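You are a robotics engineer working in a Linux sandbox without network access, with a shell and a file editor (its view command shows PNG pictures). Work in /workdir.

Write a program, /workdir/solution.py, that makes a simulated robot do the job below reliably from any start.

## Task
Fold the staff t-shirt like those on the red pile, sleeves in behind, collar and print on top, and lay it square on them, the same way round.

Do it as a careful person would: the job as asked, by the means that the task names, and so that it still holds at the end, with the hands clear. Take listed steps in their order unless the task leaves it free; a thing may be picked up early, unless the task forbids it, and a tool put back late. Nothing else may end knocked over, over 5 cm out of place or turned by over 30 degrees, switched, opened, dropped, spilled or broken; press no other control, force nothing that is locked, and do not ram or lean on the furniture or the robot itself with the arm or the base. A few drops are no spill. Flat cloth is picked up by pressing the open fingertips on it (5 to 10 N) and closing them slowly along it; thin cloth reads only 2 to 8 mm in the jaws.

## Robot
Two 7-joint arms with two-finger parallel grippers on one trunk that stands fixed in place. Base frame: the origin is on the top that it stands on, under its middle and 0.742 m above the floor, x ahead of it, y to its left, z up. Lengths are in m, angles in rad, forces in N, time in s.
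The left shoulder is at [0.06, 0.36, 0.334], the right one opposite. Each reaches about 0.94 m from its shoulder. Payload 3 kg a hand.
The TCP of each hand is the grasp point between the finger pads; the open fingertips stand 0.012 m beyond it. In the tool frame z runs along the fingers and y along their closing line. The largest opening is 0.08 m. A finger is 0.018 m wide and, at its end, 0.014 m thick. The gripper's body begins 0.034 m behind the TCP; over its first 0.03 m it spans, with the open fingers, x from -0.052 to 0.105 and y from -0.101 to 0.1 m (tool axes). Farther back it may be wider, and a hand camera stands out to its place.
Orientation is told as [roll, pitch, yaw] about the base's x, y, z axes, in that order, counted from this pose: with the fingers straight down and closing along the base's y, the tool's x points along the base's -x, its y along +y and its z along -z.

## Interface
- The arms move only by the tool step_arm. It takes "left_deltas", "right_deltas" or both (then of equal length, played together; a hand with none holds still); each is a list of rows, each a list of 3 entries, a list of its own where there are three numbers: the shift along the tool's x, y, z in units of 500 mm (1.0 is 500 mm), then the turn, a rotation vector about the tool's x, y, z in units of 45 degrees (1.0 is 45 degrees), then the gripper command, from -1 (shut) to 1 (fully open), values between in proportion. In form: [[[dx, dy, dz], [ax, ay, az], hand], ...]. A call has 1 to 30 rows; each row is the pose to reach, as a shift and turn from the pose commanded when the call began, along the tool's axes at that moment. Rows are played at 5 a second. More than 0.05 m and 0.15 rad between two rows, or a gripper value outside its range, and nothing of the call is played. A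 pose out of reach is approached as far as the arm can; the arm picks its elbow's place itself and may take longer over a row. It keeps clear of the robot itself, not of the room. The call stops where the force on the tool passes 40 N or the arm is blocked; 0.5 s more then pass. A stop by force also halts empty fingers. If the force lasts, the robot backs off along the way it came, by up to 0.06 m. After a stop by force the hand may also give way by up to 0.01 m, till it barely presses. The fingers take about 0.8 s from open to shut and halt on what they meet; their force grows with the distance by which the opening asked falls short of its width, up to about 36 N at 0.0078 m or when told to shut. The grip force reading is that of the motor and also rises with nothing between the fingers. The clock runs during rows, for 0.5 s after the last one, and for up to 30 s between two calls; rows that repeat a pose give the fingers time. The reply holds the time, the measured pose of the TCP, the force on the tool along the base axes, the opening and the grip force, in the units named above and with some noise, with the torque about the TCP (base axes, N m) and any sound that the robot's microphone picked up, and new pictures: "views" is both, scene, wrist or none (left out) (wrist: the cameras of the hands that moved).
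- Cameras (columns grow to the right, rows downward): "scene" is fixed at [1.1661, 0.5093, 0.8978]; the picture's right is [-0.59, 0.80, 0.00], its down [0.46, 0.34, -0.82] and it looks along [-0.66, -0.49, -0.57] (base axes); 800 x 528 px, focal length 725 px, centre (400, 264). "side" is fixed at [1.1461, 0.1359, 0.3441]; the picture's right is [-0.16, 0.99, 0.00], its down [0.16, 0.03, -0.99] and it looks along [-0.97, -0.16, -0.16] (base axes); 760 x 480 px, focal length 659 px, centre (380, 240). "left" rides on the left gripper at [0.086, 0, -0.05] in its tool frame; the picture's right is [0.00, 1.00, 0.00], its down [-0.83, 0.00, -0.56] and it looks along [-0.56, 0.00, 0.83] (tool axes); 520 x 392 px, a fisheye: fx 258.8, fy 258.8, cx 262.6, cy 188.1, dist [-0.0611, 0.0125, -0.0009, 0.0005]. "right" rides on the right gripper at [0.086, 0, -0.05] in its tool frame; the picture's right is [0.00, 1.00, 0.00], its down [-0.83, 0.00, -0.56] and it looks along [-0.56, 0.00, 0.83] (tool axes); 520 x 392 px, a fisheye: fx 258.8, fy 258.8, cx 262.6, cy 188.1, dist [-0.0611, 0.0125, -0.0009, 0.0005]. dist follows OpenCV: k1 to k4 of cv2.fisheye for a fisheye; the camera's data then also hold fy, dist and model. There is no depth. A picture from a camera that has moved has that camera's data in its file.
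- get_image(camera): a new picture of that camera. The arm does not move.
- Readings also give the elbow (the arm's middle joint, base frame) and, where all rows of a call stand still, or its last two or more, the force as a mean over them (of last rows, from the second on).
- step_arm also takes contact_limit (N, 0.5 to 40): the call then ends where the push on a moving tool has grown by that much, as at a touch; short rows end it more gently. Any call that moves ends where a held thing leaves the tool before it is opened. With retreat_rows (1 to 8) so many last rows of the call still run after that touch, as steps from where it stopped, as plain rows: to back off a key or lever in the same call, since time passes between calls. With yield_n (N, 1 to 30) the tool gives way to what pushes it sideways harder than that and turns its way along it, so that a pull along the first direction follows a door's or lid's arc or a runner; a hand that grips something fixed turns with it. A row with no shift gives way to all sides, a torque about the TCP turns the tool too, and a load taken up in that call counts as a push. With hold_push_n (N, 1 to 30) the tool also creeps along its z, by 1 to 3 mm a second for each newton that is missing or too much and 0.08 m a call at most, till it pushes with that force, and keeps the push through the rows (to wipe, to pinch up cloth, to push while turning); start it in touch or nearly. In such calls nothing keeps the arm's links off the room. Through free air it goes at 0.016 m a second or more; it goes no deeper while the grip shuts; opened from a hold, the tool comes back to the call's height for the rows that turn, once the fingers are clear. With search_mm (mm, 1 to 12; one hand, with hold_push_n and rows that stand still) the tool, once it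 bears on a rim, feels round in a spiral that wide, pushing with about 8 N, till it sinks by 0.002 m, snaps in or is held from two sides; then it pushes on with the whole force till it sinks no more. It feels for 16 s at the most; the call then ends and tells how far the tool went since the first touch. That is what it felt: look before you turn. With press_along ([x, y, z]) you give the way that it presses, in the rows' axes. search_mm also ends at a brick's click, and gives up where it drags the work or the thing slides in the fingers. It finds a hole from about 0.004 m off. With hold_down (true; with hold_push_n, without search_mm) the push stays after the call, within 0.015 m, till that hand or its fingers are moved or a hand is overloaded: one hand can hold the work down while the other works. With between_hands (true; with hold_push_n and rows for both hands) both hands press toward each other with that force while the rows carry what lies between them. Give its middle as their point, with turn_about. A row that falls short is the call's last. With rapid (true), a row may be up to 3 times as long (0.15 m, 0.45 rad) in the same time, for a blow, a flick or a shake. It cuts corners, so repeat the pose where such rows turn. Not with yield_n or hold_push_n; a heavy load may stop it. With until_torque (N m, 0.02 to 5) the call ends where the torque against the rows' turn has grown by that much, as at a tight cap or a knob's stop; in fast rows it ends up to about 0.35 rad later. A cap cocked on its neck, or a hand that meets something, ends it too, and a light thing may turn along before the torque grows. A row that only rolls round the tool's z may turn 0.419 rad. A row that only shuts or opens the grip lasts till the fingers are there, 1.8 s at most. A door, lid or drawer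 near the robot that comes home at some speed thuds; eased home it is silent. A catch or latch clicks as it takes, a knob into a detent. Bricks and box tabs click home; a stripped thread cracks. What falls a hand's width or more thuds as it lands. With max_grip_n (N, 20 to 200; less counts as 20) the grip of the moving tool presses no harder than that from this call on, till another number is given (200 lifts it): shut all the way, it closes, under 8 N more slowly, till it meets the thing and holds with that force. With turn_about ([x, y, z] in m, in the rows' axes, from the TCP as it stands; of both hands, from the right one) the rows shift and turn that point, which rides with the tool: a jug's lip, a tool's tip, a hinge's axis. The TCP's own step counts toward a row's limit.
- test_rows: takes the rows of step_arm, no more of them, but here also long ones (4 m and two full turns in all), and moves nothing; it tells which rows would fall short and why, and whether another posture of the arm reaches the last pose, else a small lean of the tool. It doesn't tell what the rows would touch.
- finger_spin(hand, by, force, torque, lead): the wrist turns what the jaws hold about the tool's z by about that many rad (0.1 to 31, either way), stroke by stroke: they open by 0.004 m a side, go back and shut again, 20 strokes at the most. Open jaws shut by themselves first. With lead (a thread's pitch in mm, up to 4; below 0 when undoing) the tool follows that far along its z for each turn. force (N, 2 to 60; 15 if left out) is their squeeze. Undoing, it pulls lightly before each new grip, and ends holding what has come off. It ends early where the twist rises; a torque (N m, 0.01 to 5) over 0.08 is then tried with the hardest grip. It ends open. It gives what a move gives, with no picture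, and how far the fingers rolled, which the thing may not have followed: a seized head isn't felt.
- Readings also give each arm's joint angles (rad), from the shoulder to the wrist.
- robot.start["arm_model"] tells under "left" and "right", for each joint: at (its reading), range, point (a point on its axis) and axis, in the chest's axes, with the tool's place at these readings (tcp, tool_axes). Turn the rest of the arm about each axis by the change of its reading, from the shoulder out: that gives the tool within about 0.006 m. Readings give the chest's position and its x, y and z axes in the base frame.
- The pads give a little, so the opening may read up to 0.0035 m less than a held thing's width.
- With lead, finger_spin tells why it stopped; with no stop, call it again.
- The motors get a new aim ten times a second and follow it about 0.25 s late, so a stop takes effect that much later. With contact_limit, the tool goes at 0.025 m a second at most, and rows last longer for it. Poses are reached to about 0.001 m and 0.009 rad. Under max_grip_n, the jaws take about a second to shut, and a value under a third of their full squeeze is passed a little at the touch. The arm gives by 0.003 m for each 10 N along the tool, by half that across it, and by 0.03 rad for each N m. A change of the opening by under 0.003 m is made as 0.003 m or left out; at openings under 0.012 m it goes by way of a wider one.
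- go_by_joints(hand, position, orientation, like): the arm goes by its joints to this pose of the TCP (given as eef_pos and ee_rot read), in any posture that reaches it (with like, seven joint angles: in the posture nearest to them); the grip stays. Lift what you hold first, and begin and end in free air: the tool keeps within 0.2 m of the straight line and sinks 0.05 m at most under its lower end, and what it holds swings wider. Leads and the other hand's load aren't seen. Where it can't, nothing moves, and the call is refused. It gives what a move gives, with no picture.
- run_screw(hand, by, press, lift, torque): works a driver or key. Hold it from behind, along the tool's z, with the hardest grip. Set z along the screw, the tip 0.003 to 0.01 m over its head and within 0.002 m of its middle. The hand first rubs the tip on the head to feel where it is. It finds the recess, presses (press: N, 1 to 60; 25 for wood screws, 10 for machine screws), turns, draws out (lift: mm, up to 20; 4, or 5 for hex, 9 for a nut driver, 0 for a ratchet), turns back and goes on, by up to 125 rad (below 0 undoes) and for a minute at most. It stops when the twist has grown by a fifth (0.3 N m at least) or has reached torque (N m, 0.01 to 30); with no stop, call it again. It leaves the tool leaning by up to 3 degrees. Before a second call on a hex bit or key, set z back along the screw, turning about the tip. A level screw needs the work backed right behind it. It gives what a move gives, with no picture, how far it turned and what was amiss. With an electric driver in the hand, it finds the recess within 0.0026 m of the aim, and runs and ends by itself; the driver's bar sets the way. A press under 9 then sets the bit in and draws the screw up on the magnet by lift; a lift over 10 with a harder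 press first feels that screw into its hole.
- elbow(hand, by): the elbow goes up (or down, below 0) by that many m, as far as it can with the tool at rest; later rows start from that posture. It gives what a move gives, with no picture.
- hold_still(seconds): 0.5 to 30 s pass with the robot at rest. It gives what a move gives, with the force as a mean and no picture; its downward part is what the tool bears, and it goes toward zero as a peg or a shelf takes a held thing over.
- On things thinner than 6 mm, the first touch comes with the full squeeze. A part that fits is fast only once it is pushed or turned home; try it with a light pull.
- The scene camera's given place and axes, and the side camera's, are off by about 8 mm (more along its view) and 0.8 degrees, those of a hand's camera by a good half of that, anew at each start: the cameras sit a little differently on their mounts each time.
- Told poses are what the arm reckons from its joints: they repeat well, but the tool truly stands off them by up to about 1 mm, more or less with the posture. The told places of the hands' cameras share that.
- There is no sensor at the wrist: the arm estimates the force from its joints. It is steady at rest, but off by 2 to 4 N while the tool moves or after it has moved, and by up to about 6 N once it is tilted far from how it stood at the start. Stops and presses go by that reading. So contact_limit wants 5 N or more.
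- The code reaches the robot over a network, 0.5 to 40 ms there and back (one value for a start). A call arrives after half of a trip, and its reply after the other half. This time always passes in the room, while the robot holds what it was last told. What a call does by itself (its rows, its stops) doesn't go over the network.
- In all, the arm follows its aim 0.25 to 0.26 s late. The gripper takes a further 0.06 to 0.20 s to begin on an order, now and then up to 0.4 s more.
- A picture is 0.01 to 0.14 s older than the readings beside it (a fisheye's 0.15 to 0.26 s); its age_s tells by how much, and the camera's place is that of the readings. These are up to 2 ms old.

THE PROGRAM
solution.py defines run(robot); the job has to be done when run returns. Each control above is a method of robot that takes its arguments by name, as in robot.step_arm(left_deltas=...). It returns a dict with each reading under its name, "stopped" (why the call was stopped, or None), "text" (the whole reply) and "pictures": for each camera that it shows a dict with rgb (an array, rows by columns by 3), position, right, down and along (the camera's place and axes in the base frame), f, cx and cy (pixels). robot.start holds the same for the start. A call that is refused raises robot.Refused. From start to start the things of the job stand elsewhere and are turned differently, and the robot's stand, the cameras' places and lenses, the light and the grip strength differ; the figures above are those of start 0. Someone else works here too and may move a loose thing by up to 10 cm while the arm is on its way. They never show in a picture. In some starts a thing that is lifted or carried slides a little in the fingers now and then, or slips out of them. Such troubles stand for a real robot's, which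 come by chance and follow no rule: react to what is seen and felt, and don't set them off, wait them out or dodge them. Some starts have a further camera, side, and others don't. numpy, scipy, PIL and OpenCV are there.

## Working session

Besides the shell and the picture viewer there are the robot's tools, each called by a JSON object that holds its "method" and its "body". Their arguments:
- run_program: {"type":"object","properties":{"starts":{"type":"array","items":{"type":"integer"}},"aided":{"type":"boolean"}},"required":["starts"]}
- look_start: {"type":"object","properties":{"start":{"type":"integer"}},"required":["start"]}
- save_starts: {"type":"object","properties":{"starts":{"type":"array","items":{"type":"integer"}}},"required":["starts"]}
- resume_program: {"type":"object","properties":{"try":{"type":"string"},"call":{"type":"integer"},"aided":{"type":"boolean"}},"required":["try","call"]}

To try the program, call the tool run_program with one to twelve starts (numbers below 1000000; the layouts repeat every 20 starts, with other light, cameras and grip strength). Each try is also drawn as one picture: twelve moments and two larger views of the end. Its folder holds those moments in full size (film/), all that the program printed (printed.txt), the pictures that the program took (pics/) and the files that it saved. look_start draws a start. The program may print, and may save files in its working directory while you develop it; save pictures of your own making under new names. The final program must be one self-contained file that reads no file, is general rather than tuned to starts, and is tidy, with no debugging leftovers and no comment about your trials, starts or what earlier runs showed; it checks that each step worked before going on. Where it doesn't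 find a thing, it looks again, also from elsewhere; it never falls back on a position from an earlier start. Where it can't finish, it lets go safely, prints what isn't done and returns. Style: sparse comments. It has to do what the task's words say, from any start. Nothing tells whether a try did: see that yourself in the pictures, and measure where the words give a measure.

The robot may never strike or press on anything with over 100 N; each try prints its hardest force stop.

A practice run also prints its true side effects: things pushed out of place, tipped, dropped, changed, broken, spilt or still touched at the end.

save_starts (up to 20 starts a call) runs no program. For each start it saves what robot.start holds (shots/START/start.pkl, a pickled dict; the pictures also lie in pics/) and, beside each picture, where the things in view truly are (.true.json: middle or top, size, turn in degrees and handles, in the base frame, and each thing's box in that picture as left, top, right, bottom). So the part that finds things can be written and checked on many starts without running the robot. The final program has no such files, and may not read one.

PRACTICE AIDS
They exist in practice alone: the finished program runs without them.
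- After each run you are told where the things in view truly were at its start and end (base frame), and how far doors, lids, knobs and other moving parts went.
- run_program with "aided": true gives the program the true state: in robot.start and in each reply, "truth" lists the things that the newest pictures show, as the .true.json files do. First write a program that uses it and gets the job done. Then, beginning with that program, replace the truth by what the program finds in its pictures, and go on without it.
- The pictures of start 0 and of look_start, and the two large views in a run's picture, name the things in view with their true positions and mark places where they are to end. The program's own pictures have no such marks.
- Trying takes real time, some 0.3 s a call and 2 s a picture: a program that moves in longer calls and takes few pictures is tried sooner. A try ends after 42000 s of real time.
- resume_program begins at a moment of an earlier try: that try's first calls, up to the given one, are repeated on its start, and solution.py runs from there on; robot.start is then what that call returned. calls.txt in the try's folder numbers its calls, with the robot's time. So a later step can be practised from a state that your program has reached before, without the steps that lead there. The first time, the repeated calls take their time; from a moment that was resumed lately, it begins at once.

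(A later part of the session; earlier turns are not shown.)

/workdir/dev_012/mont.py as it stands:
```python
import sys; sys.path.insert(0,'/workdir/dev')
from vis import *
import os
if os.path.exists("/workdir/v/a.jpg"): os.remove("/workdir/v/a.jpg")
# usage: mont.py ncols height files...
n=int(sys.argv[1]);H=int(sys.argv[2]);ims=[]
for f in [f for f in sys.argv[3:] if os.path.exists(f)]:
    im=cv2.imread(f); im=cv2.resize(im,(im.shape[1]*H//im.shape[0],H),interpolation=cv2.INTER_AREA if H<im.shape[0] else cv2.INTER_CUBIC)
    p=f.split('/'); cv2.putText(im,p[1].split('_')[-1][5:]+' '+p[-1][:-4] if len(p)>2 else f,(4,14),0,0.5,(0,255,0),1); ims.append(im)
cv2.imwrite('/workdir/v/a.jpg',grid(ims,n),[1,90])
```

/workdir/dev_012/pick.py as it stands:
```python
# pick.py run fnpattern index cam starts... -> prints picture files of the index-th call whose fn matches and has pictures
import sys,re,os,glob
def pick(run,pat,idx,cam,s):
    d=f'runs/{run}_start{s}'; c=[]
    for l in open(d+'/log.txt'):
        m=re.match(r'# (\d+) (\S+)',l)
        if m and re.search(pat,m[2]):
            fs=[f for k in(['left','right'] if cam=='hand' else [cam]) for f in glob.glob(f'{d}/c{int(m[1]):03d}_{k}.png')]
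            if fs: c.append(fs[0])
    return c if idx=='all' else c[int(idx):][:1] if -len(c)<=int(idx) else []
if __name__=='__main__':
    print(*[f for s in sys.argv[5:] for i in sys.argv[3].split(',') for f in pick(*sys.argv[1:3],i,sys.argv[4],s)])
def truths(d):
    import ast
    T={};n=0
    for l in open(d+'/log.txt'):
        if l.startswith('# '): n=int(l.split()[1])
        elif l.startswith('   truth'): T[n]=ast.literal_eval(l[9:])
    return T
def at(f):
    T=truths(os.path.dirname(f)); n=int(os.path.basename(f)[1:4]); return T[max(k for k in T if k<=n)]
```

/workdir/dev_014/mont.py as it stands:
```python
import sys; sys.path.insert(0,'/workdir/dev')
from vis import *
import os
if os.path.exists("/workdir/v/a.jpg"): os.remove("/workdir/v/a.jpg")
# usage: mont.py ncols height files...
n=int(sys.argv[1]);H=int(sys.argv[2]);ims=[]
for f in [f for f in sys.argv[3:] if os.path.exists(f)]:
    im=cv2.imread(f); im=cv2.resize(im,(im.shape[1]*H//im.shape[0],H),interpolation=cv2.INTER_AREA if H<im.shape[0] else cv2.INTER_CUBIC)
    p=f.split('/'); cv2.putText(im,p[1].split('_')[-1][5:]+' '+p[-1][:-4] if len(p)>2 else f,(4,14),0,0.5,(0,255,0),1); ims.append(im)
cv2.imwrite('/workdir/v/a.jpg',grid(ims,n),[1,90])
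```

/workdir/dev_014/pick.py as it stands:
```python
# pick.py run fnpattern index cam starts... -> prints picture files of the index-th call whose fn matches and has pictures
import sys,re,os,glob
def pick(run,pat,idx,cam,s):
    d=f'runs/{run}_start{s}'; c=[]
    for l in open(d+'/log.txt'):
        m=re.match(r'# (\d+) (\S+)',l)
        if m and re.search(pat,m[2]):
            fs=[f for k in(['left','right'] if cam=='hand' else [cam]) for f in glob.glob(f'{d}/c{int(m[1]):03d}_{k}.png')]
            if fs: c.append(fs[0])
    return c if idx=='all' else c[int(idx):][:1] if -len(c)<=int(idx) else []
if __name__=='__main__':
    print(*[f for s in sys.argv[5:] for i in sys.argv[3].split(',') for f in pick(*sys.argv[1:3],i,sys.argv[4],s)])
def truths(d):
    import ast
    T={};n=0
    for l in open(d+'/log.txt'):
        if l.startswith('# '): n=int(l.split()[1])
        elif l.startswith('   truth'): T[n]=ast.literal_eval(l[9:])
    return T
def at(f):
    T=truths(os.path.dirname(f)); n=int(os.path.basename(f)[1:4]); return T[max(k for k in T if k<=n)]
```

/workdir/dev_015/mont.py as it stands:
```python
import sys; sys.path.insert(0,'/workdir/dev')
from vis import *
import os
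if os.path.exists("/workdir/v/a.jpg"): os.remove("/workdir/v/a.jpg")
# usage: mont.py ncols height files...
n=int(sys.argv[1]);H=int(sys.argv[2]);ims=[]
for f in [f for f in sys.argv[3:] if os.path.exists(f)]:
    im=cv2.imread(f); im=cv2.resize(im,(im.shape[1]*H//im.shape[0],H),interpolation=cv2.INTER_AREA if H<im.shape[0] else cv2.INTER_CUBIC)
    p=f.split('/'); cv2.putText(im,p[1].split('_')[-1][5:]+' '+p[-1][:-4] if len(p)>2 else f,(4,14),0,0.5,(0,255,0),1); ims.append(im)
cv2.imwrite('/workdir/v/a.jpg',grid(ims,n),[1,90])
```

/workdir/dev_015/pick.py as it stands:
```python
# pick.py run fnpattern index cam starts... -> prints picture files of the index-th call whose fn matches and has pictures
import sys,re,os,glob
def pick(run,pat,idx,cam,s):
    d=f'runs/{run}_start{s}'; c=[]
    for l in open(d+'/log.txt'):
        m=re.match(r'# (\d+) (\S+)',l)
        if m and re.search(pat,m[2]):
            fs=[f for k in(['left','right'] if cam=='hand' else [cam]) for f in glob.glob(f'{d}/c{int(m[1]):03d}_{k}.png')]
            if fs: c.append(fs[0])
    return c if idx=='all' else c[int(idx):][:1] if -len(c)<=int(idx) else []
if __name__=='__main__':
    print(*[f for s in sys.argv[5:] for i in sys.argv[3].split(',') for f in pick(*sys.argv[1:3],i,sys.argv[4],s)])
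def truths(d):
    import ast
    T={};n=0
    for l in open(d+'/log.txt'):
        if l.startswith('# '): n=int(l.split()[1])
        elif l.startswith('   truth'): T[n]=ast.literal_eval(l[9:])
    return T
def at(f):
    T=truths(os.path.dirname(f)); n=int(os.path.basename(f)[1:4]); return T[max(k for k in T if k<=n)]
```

View /workdir/v/a.jpg

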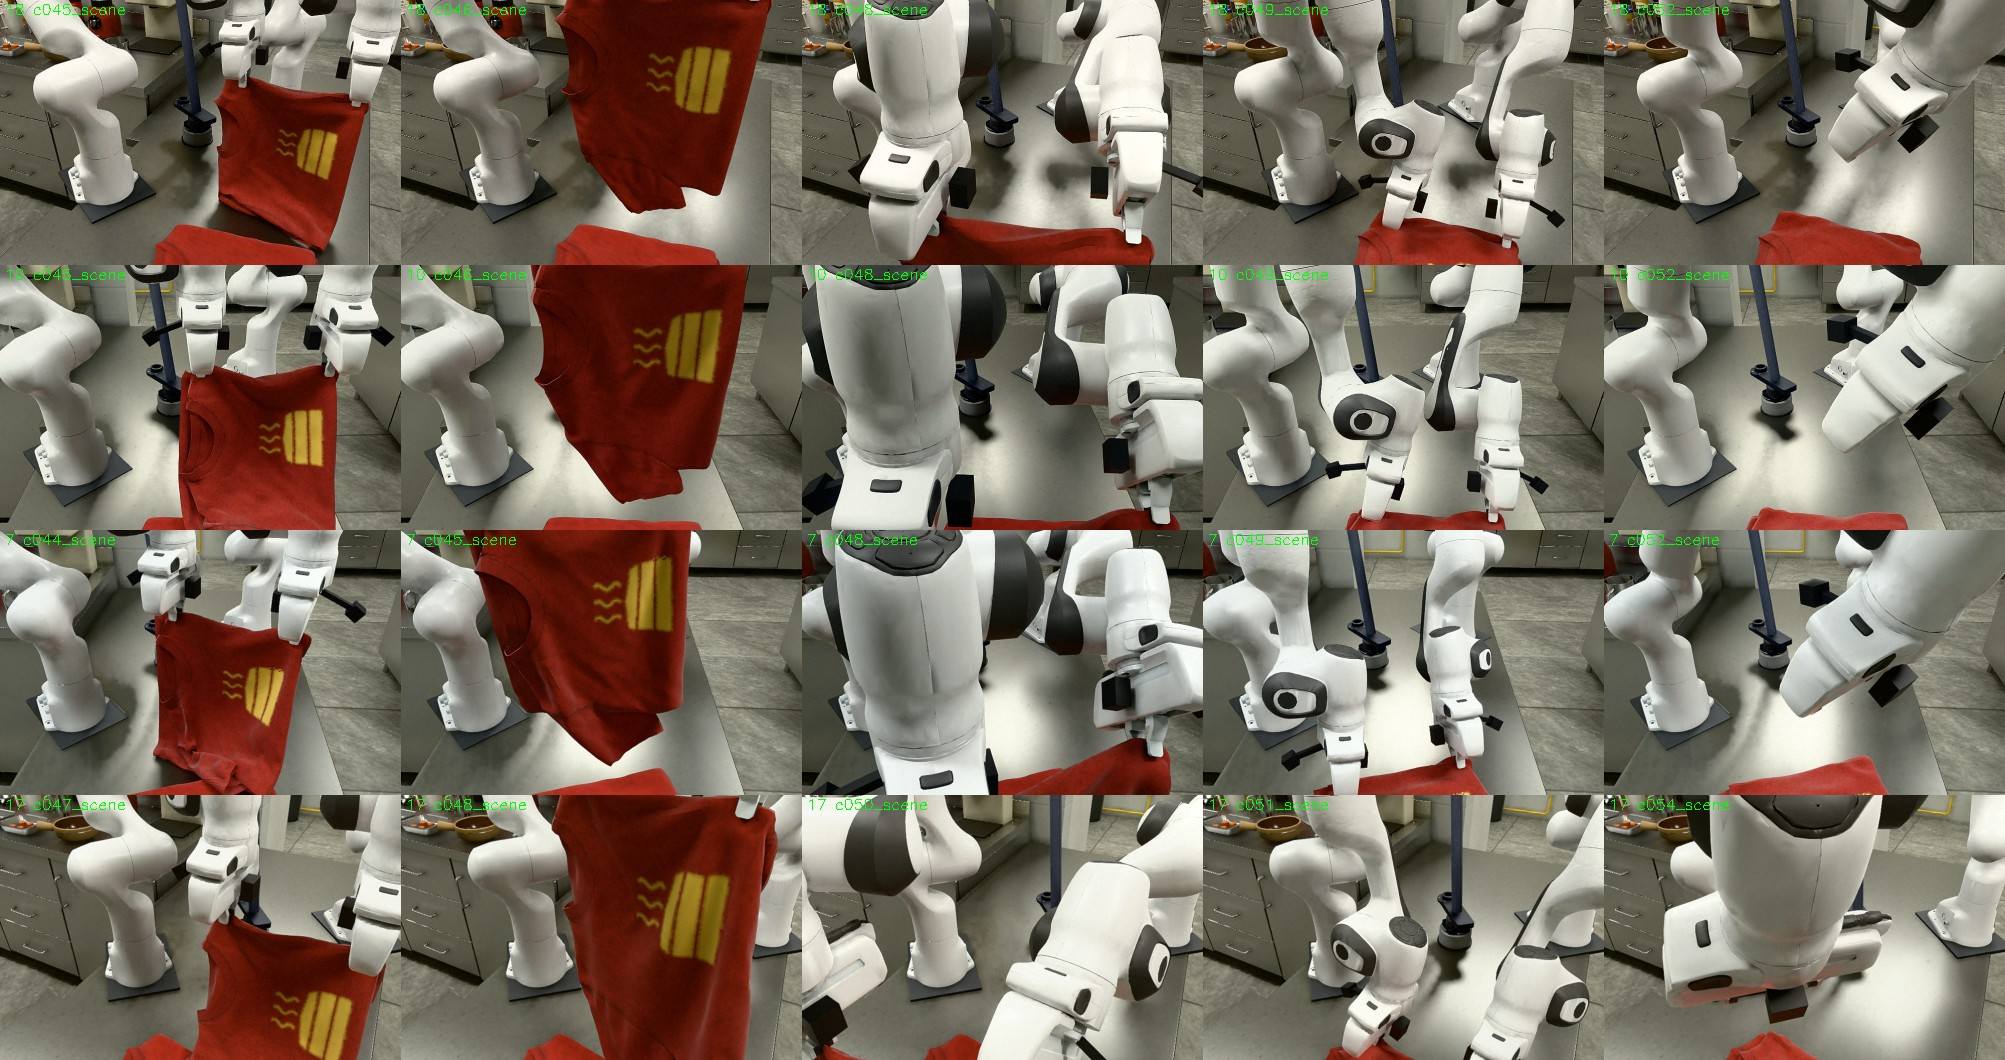

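```bash
cd /workdir && python3 dev/st.py 015 'crease|lay_on' 10 7 17 18 2 4; for s in 10 7 17 18 2 4; do grep -h '^horn\|^crease' runs/015_start$s/log.txt; grep -h '^pinch' runs/015_start$s/log.txt | tail -1;  grep -A1 -h 'take_crease/pinch' runs/015_start$s/log.txt | grep -v '^--' | sed 's/(\[[^]]*\], /(/g' | cut -c1-150 | tail -8; done
```

```text
== 10 10 {'d': 0.145, 'p': 0, 'o': 0.05, 'beta': 1.25, 'ro': 0.05}
40 (0.45, 0) r(5.2,14.5,2.3) H0(5.7,-22.8,3.8) H1(5.5,21.3,0.9) S2(17.7,21.0,2.0) S3(20.9,-17.6,4.1) N(3.3,-0.1,0.4)
41  r(5.2,14.5,1.6) H0(5.7,-22.8,3.8) H1(5.5,21.2,0.9) S2(17.6,20.9,2.1) S3(20.9,-17.6,4.1) N(3.3,-0.1,0.4)
42  l(30.6,14.3,2.3) H0(5.7,-22.8,3.8) H1(5.4,21.2,0.9) S2(17.6,20.8,2.1) S3(20.9,-17.6,4.1) N(3.3,-0.1,0.4)
43  l(30.6,14.3,1.5) H0(5.7,-22.8,3.8) H1(5.4,21.2,0.9) S2(17.6,20.8,2.1) S3(20.9,-17.6,4.1) N(3.3,-0.1,0.4)
44  l(30.6,14.3,1.5) r(5.2,14.5,1.7) H0(5.6,-22.7,3.8) H1(5.1,19.8,0.9) S2(17.6,20.4,2.0) S3(21.1,-17.0,4.1) N(3.1,1.1,0.6)
45  l(21.3,26.4,33.4) r(-3.9,25.2,33.6) H0(-0.7,3.9,3.8) H1(-3.7,25.3,25.9) S2(9.2,27.4,24.2) S3(13.5,11.9,4.1) N(-5.6,20.3,19.6)
46  l(14.9,16.3,57.4) r(-10.4,16.5,57.5) H0(-5.3,26.6,17.8) H1(-10.5,16.9,49.8) S2(2.6,17.1,47.0) S3(-0.8,16.3,7.8) N(-13.0,16.2,42.7)
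47  l(14.7,7.2,55.4) r(-10.4,7.5,55.6) H0(-4.8,16.3,15.6) H1(-10.6,7.7,47.8) S2(-2.7,11.0,36.4) S3(-0.9,4.7,5.9) N(-13.0,7.2,40.8)
48  l(14.7,-9.9,33.4) r(-10.6,-14.7,33.6) H0(-5.2,3.3,4.1) H1(-10.6,-14.0,25.5) S2(-3.0,-11.0,14.3) S3(-0.0,1.8,3.7) N(-13.0,-16.5,18.9)
49  l(14.9,13.0,6.5) r(-10.4,13.1,6.5) H0(-5.0,3.5,3.8) H1(-11.3,6.3,3.8) S2(-3.4,-2.4,4.7) S3(0.0,1.8,3.7) N(-13.8,-1.1,4.0)
50  l(14.9,13.0,6.5) r(-10.4,13.1,6.5) H0(-5.0,3.5,3.8) H1(-11.4,6.0,3.8) S2(-3.4,-2.6,4.6) S3(0.0,1.8,3.7) N(-13.8,-1.4,4.0)
51  l(15.3,16.7,12.4) r(-8.6,15.4,12.9) H0(-5.0,3.5,3.8) H1(-11.4,6.0,3.8) S2(-3.4,-2.6,4.6) S3(0.0,1.8,3.7) N(-13.8,-1.4,4.0)
54  H0(-5.0,3.5,3.8) H1(-11.4,6.0,3.8) S2(-3.4,-2.6,4.6) S3(0.0,1.8,3.7) N(-13.8,-1.4,4.0)
== 7 7 {'d': 0.145, 'p': 0, 'o': 0.04, 'beta': 1.25, 'ro': 0.05}
39 (0.45, 0) r(5.5,14.1,2.6) H0(1.0,-22.9,0.9) H1(3.7,19.9,-0.1) S2(13.1,24.3,-0.2) S3(21.3,-20.6,7.6) N(2.5,-1.5,0.4)
40  r(5.6,14.1,1.5) H0(1.0,-22.9,0.9) H1(3.9,20.0,-0.1) S2(13.1,24.3,-0.1) S3(21.3,-20.6,7.6) N(2.5,-1.5,0.4)
41  l(31.0,12.1,2.6) H0(1.0,-22.9,0.9) H1(3.9,20.0,-0.1) S2(13.1,24.3,-0.1) S3(21.3,-20.6,7.6) N(2.5,-1.5,0.4)
42  l(31.0,12.0,1.7) H0(1.0,-22.9,0.9) H1(3.9,20.0,-0.1) S2(13.1,24.3,-0.1) S3(21.3,-20.6,7.6) N(2.5,-1.5,0.4)
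43  l(31.1,12.2,1.8) r(5.6,14.1,1.6) H0(1.1,-22.9,0.8) H1(4.1,18.9,-0.1) S2(13.2,24.3,0.1) S3(21.2,-19.3,7.6) N(2.4,0.9,0.4)
44  l(23.7,17.6,33.8) r(3.7,33.7,33.8) H0(-4.8,26.0,0.5) H1(2.0,34.9,26.7) S2(12.2,30.8,14.5) S3(7.5,12.9,6.6) N(0.9,33.1,19.0)
45  l(16.0,16.1,57.8) r(-9.9,16.6,57.8) H0(-10.1,22.0,19.1) H1(-11.9,17.1,50.6) S2(-1.3,18.9,38.4) S3(3.5,14.1,9.7) N(-11.6,15.8,42.7)
46  r(-9.9,16.6,57.8) H0(-10.5,21.0,19.1) H1(-11.9,16.8,50.7) S2(-1.4,19.8,38.5) S3(3.4,12.8,9.8) N(-11.6,15.3,42.8)
47  l(15.8,7.0,55.8) r(-10.0,7.6,55.8) H0(-9.9,12.8,17.2) H1(-12.1,7.9,48.6) S2(-1.7,9.5,36.3) S3(4.0,5.6,8.0) N(-11.6,6.6,40.8)
48  l(15.5,-10.4,33.7) r(-10.5,-14.5,33.7) H0(-9.6,-2.4,4.2) H1(-12.6,-14.4,26.6) S2(-2.2,-10.9,14.5) S3(4.2,-0.2,4.8) N(-11.5,-16.7,19.0)
49  l(15.7,12.8,6.8) r(-9.9,13.2,6.9) H0(-9.6,-2.2,3.8) H1(-12.4,8.0,4.5) S2(-2.0,-3.3,5.5) S3(4.2,0.1,4.5) N(-12.0,-0.4,4.4)
50  l(15.7,12.8,6.8) r(-9.9,13.2,6.7) H0(-9.6,-2.2,3.8) H1(-12.4,7.7,4.6) S2(-2.1,-3.4,5.4) S3(4.2,0.1,4.5) N(-12.0,-0.7,4.3)
51  l(15.8,16.1,13.0) r(-8.9,14.7,13.6) H0(-9.6,-2.2,3.8) H1(-12.4,7.7,4.6) S2(-2.1,-3.4,5.4) S3(4.2,0.1,4.5) N(-12.0,-0.7,4.3)
53  H0(-9.6,-2.2,3.8) H1(-12.4,7.7,4.6) S2(-2.1,-3.4,5.4) S3(4.2,0.1,4.5) N(-12.0,-0.7,4.3)
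== 17 17 {'d': 0.145, 'p': 0.4, 'o': 0.05, 'beta': 1.25, 'ro': 0.05}
42 (0.45, 0) r(5.4,14.2,1.9) H0(4.7,-23.7,3.3) H1(0.4,20.4,0.2) S2(16.4,22.6,0.3) S3(19.1,-19.9,3.6) N(4.3,-0.0,0.1)
43  r(5.5,14.3,1.1) H0(4.7,-23.7,3.3) H1(0.7,20.7,0.3) S2(16.4,22.6,0.4) S3(19.1,-19.9,3.6) N(4.3,-0.0,0.1)
44  l(29.5,12.8,1.9) H0(4.7,-23.7,3.3) H1(0.7,20.7,0.3) S2(16.4,22.6,0.4) S3(19.1,-19.9,3.6) N(4.3,-0.0,0.1)
45  l(29.6,12.7,1.1) H0(4.7,-23.7,3.3) H1(0.7,20.7,0.3) S2(16.4,22.6,0.4) S3(19.1,-19.9,3.6) N(4.3,-0.0,0.1)
46  l(29.5,12.8,1.1) r(5.5,14.3,1.1) H0(4.7,-23.7,3.3) H1(1.0,20.7,0.1) S2(16.9,22.2,0.4) S3(19.3,-19.6,3.6) N(4.2,0.7,0.0)
47  l(20.2,25.8,33.0) r(-3.8,23.3,33.1) H0(-1.1,1.5,3.3) H1(11.2,25.0,4.0) S2(5.0,27.7,14.3) S3(14.2,8.7,3.6) N(-5.8,20.8,17.9)
48  l(14.9,16.2,57.0) r(-9.2,16.2,57.2) H0(5.5,12.2,6.9) H1(12.5,16.3,27.4) S2(0.0,19.2,38.2) S3(1.0,10.6,7.5) N(-12.0,17.1,42.1)
49  l(14.9,7.3,55.0) r(-9.2,7.2,55.2) H0(7.2,8.2,4.9) H1(13.7,8.8,25.6) S2(0.1,10.3,36.2) S3(2.3,6.3,5.4) N(-12.1,8.2,40.0)
50  l(14.8,-9.0,33.0) r(-9.2,-14.8,33.2) H0(6.9,4.6,4.2) H1(13.0,-10.2,5.8) S2(-0.5,-10.7,14.1) S3(1.9,2.5,3.3) N(-11.8,-14.3,18.0)
51  l(14.9,13.0,6.1) r(-9.2,13.0,6.2) H0(6.5,4.6,3.3) H1(13.4,-8.8,5.6) S2(-0.3,-2.9,3.7) S3(1.9,2.5,3.2) N(-12.3,-0.9,3.3)
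52  l(14.8,13.1,6.0) r(-9.2,13.0,6.2) H0(6.5,4.6,3.3) H1(13.4,-8.8,5.5) S2(-0.3,-2.9,3.6) S3(1.9,2.5,3.2) N(-12.3,-1.1,3.4)
53  l(14.9,16.4,12.2) r(-7.8,13.8,13.0) H0(6.5,4.6,3.3) H1(13.4,-8.8,5.5) S2(-0.3,-2.9,3.6) S3(1.9,2.5,3.2) N(-12.3,-1.1,3.4)
55  H0(6.5,4.6,3.3) H1(13.4,-8.8,5.5) S2(-0.3,-2.9,3.6) S3(1.9,2.5,3.2) N(-12.3,-1.1,3.4)
== 18 18 {'d': 0.125, 'p': 0.4, 'o': 0.04, 'beta': 1.25, 'ro': 0.05}
40 (0.45, 0) r(5.4,14.3,2.0) H0(4.9,-16.6,0.7) H1(3.5,23.7,-0.4) S2(19.8,23.1,0.5) S3(21.0,-15.6,2.3) N(0.4,0.2,-0.4)
41  r(5.4,14.4,1.3) H0(4.9,-16.6,0.7) H1(3.5,23.6,-0.4) S2(19.8,23.1,0.5) S3(21.0,-15.6,2.3) N(0.4,0.2,-0.4)
42  l(30.8,14.7,1.8) H0(4.9,-16.6,0.7) H1(3.3,23.6,-0.4) S2(19.8,23.1,0.5) S3(21.0,-15.6,2.3) N(0.4,0.2,-0.4)
43  l(30.8,14.7,1.4) H0(4.9,-16.6,0.7) H1(3.3,23.6,-0.4) S2(19.8,23.1,0.5) S3(21.0,-15.6,2.3) N(0.4,0.2,-0.4)
44  l(30.7,14.6,1.4) r(5.4,14.4,1.4) H0(4.5,-16.1,0.5) H1(3.2,22.1,-0.4) S2(19.7,22.2,0.5) S3(20.8,-15.4,1.4) N(0.1,1.6,-0.4)
45  l(21.5,30.6,33.1) r(-3.5,33.8,33.2) H0(-6.1,29.0,1.5) H1(-5.2,34.1,23.6) S2(10.3,36.2,23.4) S3(10.5,26.2,1.0) N(-8.5,34.2,19.3)
46  l(14.7,16.6,57.2) r(-10.5,16.3,57.2) H0(-13.5,19.1,17.3) H1(-12.5,17.3,47.7) S2(2.8,20.4,47.1) S3(-3.6,17.4,9.0) N(-16.2,16.8,43.5)
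47  l(14.7,7.7,55.2) r(-10.4,7.2,55.2) H0(-13.4,8.8,15.2) H1(-12.6,8.3,45.7) S2(2.9,11.0,44.9) S3(-3.6,7.1,7.0) N(-16.1,7.5,41.4)
48  l(14.7,-10.9,33.4) r(-10.2,-14.7,33.2) H0(-12.4,-3.1,3.4) H1(-12.3,-14.0,23.6) S2(2.8,-10.2,22.9) S3(-2.9,2.8,4.3) N(-15.8,-16.2,19.5)
49  l(14.7,13.1,6.3) r(-10.3,12.9,6.3) H0(-12.5,-3.3,3.4) H1(-12.8,5.3,3.4) S2(2.0,6.0,3.9) S3(-2.9,3.1,4.1) N(-16.3,0.2,3.4)
50  l(14.8,13.1,6.3) r(-10.4,13.0,6.2) H0(-12.5,-3.4,3.4) H1(-12.8,5.3,3.4) S2(2.1,5.7,3.8) S3(-2.9,3.1,4.1) N(-16.4,-0.1,3.4)
51  l(14.7,16.4,12.4) r(-9.1,14.6,12.9) H0(-12.5,-3.4,3.4) H1(-12.8,5.3,3.4) S2(2.0,5.8,3.8) S3(-2.9,3.1,4.1) N(-16.4,-0.1,3.4)
53  H0(-12.5,-3.4,3.4) H1(-12.8,5.3,3.4) S2(2.0,5.8,3.8) S3(-2.9,3.1,4.1) N(-16.4,-0.1,3.4)
== 2 2 {'d': 0.125, 'p': 0, 'o': 0.05, 'beta': 1.25, 'ro': 0.05}
40 (0.45, 0) r(6.9,13.0,2.5) H0(8.5,-11.5,4.0) H1(4.1,21.5,0.9) S2(17.3,16.8,0.4) S3(23.1,-15.3,4.6) N(2.9,-1.5,0.6)
41  r(7.1,13.0,1.8) H0(8.5,-11.5,4.0) H1(4.2,21.5,0.9) S2(17.3,16.9,0.4) S3(23.1,-15.3,4.6) N(2.8,-1.4,0.6)
42  l(31.7,13.4,2.5) H0(8.5,-11.5,4.0) H1(4.2,21.5,0.9) S2(17.3,16.9,0.4) S3(23.1,-15.3,4.6) N(2.8,-1.4,0.6)
43  l(31.7,13.2,1.6) H0(8.5,-11.5,4.0) H1(4.2,21.5,0.9) S2(17.3,16.9,0.4) S3(23.1,-15.3,4.6) N(2.8,-1.4,0.6)
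44  l(31.7,13.2,1.6) r(7.1,12.9,1.8) H0(8.6,-11.4,4.0) H1(4.0,20.2,0.9) S2(17.5,16.3,0.4) S3(23.1,-15.1,4.5) N(2.8,0.0,0.8)
45  l(21.3,14.3,33.6) r(-2.3,21.5,33.7) H0(-2.6,11.9,4.0) H1(16.3,20.0,6.0) S2(6.8,21.5,13.3) S3(9.9,5.0,5.9) N(-6.4,21.2,19.4)
46  l(15.5,16.0,57.6) r(-9.2,16.4,57.6) H0(7.2,17.8,9.3) H1(9.6,20.5,29.9) S2(-0.4,19.0,37.3) S3(-1.6,14.9,8.7) N(-13.1,19.0,43.6)
47  l(15.4,7.0,55.6) r(-9.5,7.4,55.6) H0(6.6,8.9,7.5) H1(8.9,11.1,28.3) S2(-0.5,9.7,35.4) S3(-1.8,6.2,6.7) N(-13.7,9.2,41.5)
48  l(14.8,-15.0,33.7) r(-10.0,-14.6,33.6) H0(6.3,5.5,4.0) H1(8.7,-10.8,7.5) S2(-0.8,-12.3,13.4) S3(-1.9,3.0,4.4) N(-13.9,-12.9,19.5)
49  l(15.5,12.6,6.7) r(-9.3,13.1,6.6) H0(6.3,5.8,4.2) H1(9.2,-8.4,6.2) S2(-1.2,-5.1,5.4) S3(-1.9,3.2,4.0) N(-14.8,0.4,4.0)
50  l(15.5,12.6,6.6) r(-9.3,13.1,6.6) H0(6.3,5.8,4.0) H1(9.3,-8.5,6.2) S2(-1.2,-5.1,5.3) S3(-1.9,3.2,4.0) N(-14.8,0.4,4.0)
51  l(15.5,16.0,12.7) r(-7.9,14.2,13.4) H0(6.3,5.8,4.1) H1(9.3,-8.5,6.2) S2(-1.2,-5.1,5.3) S3(-1.9,3.2,4.0) N(-14.8,0.4,4.0)
54  H0(6.3,5.8,4.1) H1(9.3,-8.5,6.2) S2(-1.2,-5.1,5.3) S3(-1.9,3.2,4.0) N(-14.8,0.4,4.0)
== 4 4 {'d': 0.125, 'p': 0, 'o': 0.05, 'beta': 1.25, 'ro': 0.05}
41 (0.45, 0) r(5.4,14.4,2.3) H0(9.5,-14.8,3.8) H1(6.8,16.9,-0.1) S2(19.4,21.4,0.3) S3(22.5,-17.9,4.5) N(4.0,-0.2,1.3)
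42  r(5.5,14.3,1.6) H0(9.5,-14.8,3.8) H1(6.9,16.9,-0.2) S2(19.4,21.4,0.3) S3(22.5,-17.9,4.5) N(4.0,-0.2,1.2)
43  l(29.6,13.5,2.4) H0(9.5,-14.8,3.8) H1(6.9,16.8,-0.2) S2(19.4,21.3,0.3) S3(22.5,-17.9,4.5) N(4.0,-0.2,1.2)
44  l(29.5,13.4,1.8) H0(9.5,-14.8,3.8) H1(6.9,16.8,-0.1) S2(19.4,21.3,0.3) S3(22.5,-17.9,4.5) N(4.0,-0.2,1.2)
45  l(29.6,13.5,1.8) r(5.5,14.2,1.7) H0(9.5,-14.8,3.8) H1(6.9,15.7,-0.1) S2(19.7,20.8,0.6) S3(22.6,-17.6,4.5) N(3.6,0.9,0.7)
46  l(18.8,14.4,33.5) r(-3.6,23.6,33.6) H0(-4.1,8.3,3.8) H1(-1.3,23.5,30.3) S2(11.0,21.9,25.4) S3(8.0,2.4,4.6) N(-6.5,21.2,19.5)
47  l(15.0,16.1,57.5) r(-9.1,16.2,57.6) H0(-7.6,18.9,12.2) H1(-7.1,17.0,54.3) S2(5.0,20.1,49.3) S3(1.9,12.4,9.0) N(-11.8,15.9,43.5)
48  r(-9.1,16.2,57.5) H0(-7.7,17.6,12.1) H1(-7.1,17.0,54.3) S2(5.0,20.1,49.3) S3(1.8,11.7,9.0) N(-11.8,15.6,43.4)
49  l(15.0,7.1,55.5) r(-9.3,7.2,55.6) H0(-7.6,10.4,10.3) H1(-7.1,7.9,52.3) S2(5.0,10.7,47.2) S3(1.8,4.6,7.0) N(-11.8,7.1,41.5)
50  l(14.8,-14.8,33.5) r(-9.4,-14.8,33.6) H0(-7.7,2.4,3.8) H1(-7.3,-14.1,30.3) S2(4.8,-12.9,24.8) S3(2.4,0.4,3.7) N(-12.0,-15.8,19.6)
51  l(14.9,12.9,6.6) r(-9.3,12.9,6.6) H0(-7.7,2.5,3.8) H1(-7.9,11.5,3.8) S2(4.5,7.5,4.0) S3(2.4,0.4,3.7) N(-12.1,-0.0,4.2)
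52  l(14.9,12.9,6.6) r(-9.3,12.9,6.6) H0(-7.7,2.5,3.8) H1(-7.8,11.4,3.8) S2(4.5,7.5,3.8) S3(2.4,0.4,3.7) N(-12.1,-0.3,4.1)
53  l(15.0,16.2,12.6) r(-7.6,12.1,13.4) H0(-7.7,2.5,3.8) H1(-7.8,11.4,3.8) S2(4.5,7.5,3.8) S3(2.4,0.4,3.7) N(-12.1,-0.3,4.1)
56  H0(-7.7,2.5,3.8) H1(-7.8,11.4,3.8) S2(4.5,7.5,3.8) S3(2.4,0.4,3.7) N(-12.1,-0.3,4.1)
horn [0.0506, 0.218] [0.2652, -0.0042]
crease [0.2994, -0.221, -0.0049] -0.8477 [-0.0011, -0.0002] 0.337 [0.326, 0.337, 0.338] 0.2664
pinch {'right': ([0.222, -0.087, -0.005], 0.86, 0.0, 0.08, 0.0), 'left': ([0.39, 0.107, -0.005], 4.0, 0.0, 0.0, 0.0)}
# 41 take_crease/pinch t 116.1 r[0.222, -0.087, 0.016] w0.0502  stopped in row 4 (right hand): the force on the tool changed by as much as was asked; 
   state ([-0.6, -0.1, 0.8]) ([1.7, 1.8, 2.2]) real 26.0
# 42 take_crease/pinch t 119.9 l[0.387, 0.106, 0.023] w0.0498   
   state ([-0.8, 0.5, 1.1]) ([1.9, 1.6, 1.4]) real 61.4
# 43 take_crease/pinch t 121.3 l[0.387, 0.106, 0.015] w0.0498  stopped in row 4 (left hand): the force on the tool changed by as much as was asked; th
   state ([1.1, 1.7, 4.4]) ([1.7, 1.6, 0.8]) real 23.4
# 44 take_crease/pinch t 126.8 l[0.387, 0.106, 0.015] w0.006 r[0.222, -0.087, 0.017] w0.0073 ['scene', 'right', 'left']  
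   state ([0.4, 1.0, 4.2]) ([0.9, -0.9, 3.6]) real 139.4
horn [0.0013, 0.182] [0.254, -0.0204]
crease [0.2454, -0.2038, -0.0022] -4.2749 [-0.0058, -0.001] 0.333 [0.361, 0.337, 0.333] 0.2606
pinch {'right': ([0.227, -0.051, -0.002], 0.45, 0.0, 0.0, 0.0), 'left': ([0.455, 0.059, -0.002], 3.59, 0.0, -0.08, 0.0)}
# 40 take_crease/pinch t 117.9 r[0.228, -0.05, 0.015] w0.0501  stopped in row 5 (right hand): the force on the tool changed by as much as was asked; t
   state ([0.3, -0.2, 0.7]) ([-0.3, 0.6, 3.4]) real 30.7
# 41 take_crease/pinch t 121.7 l[0.458, 0.06, 0.026] w0.0498   
   state ([-0.5, 0.3, 2.7]) ([0.4, 1.2, 4.2]) real 82.9
# 42 take_crease/pinch t 123.2 l[0.458, 0.059, 0.017] w0.0501  stopped in row 5 (left hand): the force on the tool changed by as much as was asked; th
   state ([-1.3, 0.6, 3.0]) ([0.0, 0.9, 2.7]) real 31.5
# 43 take_crease/pinch t 125.2 l[0.458, 0.061, 0.018] w0.0064 r[0.228, -0.05, 0.016] w0.007 ['scene', 'right', 'left']  
   state ([-0.2, 2.0, 3.1]) ([0.1, 0.9, 3.5]) real 45.9
horn [0.0016, 0.2069] [0.25, -0.0157]
crease [0.2977, -0.234, -0.0086] -3.3526 [-0.0046, -0.0008] 0.322 [0.322, 0.327, 0.323] 0.255
pinch {'right': ([0.226, -0.097, -0.009], 0.81, 0.0, 0.12, 0.0), 'left': ([0.392, 0.079, -0.009], 3.96, 0.0, -0.04, 0.0)}
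# 43 take_crease/pinch t 133.0 r[0.226, -0.096, 0.011] w0.0499  stopped in row 4 (right hand): the force on the tool changed by as much as was asked; 
   state ([-0.4, 1.4, 3.9]) ([0.1, 1.1, 2.7]) real 25.0
# 44 take_crease/pinch t 136.8 l[0.392, 0.078, 0.019] w0.0499   
   state ([0.5, 0.2, 2.9]) ([0.4, 0.7, 2.2]) real 70.2
# 45 take_crease/pinch t 138.2 l[0.393, 0.078, 0.011] w0.0499  stopped in row 4 (left hand): the force on the tool changed by as much as was asked; th
   state ([0.7, 0.7, 4.7]) ([0.1, 0.2, 1.2]) real 33.4
# 46 take_crease/pinch t 143.7 l[0.392, 0.078, 0.011] w0.007 r[0.226, -0.096, 0.011] w0.0042 ['scene', 'right', 'left']  
   state ([0.6, -0.3, 5.9]) ([-0.7, 1.0, 1.1]) real 182.7
horn [-0.0111, 0.0746] [0.2453, -0.0005]
crease [0.2362, -0.0896, -0.0083] 0.5342 [0.0056, -0.0027] 0.333 [0.316, 0.327, 0.333] 0.2397
pinch {'right': ([0.205, 0.061, -0.008], 0.53, 0.0, -0.04, 0.0), 'left': ([0.423, 0.19, -0.008], 3.67, 0.0, -0.08, 0.0)}
# 41 take_crease/pinch t 118.8 r[0.205, 0.062, 0.013] w0.0497  stopped in row 4 (right hand): the force on the tool changed by as much as was asked; t
   state ([1.5, 0.7, 0.6]) ([-0.7, 0.9, 2.4]) real 25.8
# 42 take_crease/pinch t 122.4 l[0.423, 0.191, 0.018] w0.0497   
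   state ([-0.1, -0.1, 2.5]) ([0.1, 1.1, 2.4]) real 73.4
# 43 take_crease/pinch t 123.5 l[0.423, 0.191, 0.014] w0.0497  stopped in row 3 (left hand): the force on the tool changed by as much as was asked; th
   state ([0.8, -0.9, 5.2]) ([0.3, 1.2, 1.6]) real 22.3
# 44 take_crease/pinch t 129.1 l[0.423, 0.19, 0.014] w0.0038 r[0.205, 0.062, 0.014] w0.0065 ['scene', 'right', 'left']  
   state ([-0.8, 0.6, 4.4]) ([0.4, 0.9, 2.0]) real 176.8
horn [0.0038, 0.0606] [0.2738, -0.0133]
crease [0.3065, -0.237, -0.0033] 0.7694 [0.0209, -0.0167] 0.328 [0.304, 0.319, 0.328] 0.2529
pinch {'right': ([0.237, -0.099, -0.003], 0.8, 0.0, 0.08, 0.0), 'left': ([0.41, 0.078, -0.003], 3.94, 0.0, 0.0, 0.0)}
# 41 take_crease/pinch t 118.3 r[0.238, -0.098, 0.018] w0.0497  stopped in row 4 (right hand): the force on the tool changed by as much as was asked; 
   state ([-1.1, 1.8, 2.6]) ([1.7, 0.8, 0.9]) real 37.1
# 42 take_crease/pinch t 122.1 l[0.41, 0.079, 0.025] w0.05   
   state ([0.0, 1.7, 2.4]) ([2.8, 2.6, 0.7]) real 96.9
# 43 take_crease/pinch t 123.5 l[0.411, 0.078, 0.016] w0.05  stopped in row 4 (left hand): the force on the tool changed by as much as was asked; the 
   state ([-1.0, 1.9, 4.9]) ([2.7, 1.6, 0.3]) real 27.8
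# 44 take_crease/pinch t 129.0 l[0.411, 0.078, 0.016] w0.005 r[0.239, -0.098, 0.018] w0.004 ['scene', 'right', 'left']  
   state ([-1.5, 1.9, 5.8]) ([2.3, 1.6, 0.8]) real 167.5
horn [0.0296, 0.1685] [0.2633, -0.012]
crease [0.2476, -0.2524, -0.0042] -2.441 [-0.0033, -0.0006] 0.324 [0.351, 0.325, 0.325] 0.2669
pinch {'right': ([0.212, -0.102, -0.004], 0.57, 0.0, 0.2, 0.0), 'left': ([0.418, 0.03, -0.004], 3.71, 0.0, -0.24, 0.0)}
# 42 take_crease/pinch t 122.3 r[0.213, -0.101, 0.016] w0.0497  stopped in row 4 (right hand): the force on the tool changed by as much as was asked; 
   state ([-1.1, 1.5, 0.5]) ([0.0, 0.3, 3.2]) real 25.8
# 43 take_crease/pinch t 126.0 l[0.415, 0.03, 0.024] w0.0497   
   state ([0.2, 0.3, -0.2]) ([0.1, 0.1, 2.9]) real 66.9
# 44 take_crease/pinch t 127.3 l[0.415, 0.029, 0.018] w0.0497  stopped in row 4 (left hand): the force on the tool changed by as much as was asked; th
   state ([-0.5, 2.1, 2.4]) ([-0.3, -0.3, 1.9]) real 24.6
# 45 take_crease/pinch t 129.6 l[0.415, 0.03, 0.018] w0.0043 r[0.213, -0.102, 0.017] w0.0065 ['scene', 'right', 'left']  
   state ([1.0, 0.1, 2.7]) ([0.0, -0.7, 3.3]) real 63.3
```

```bash
cd /workdir && python3 dev/mont.py 6 250 $(python3 dev/pick.py 015 'crease/pinch' -1 right 10 7 17 18 2 4;  python3 dev/pick.py 015 'lay_on' 0 right 10 7 17 18 2 4; python3 dev/pick.py 015 'crease/pinch' -1 left 10 7 17 18 2 4;  python3 dev/pick.py 015 'lay_on' 0 left 10 7 17 18 2 4)
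```

```text
(no output)
```

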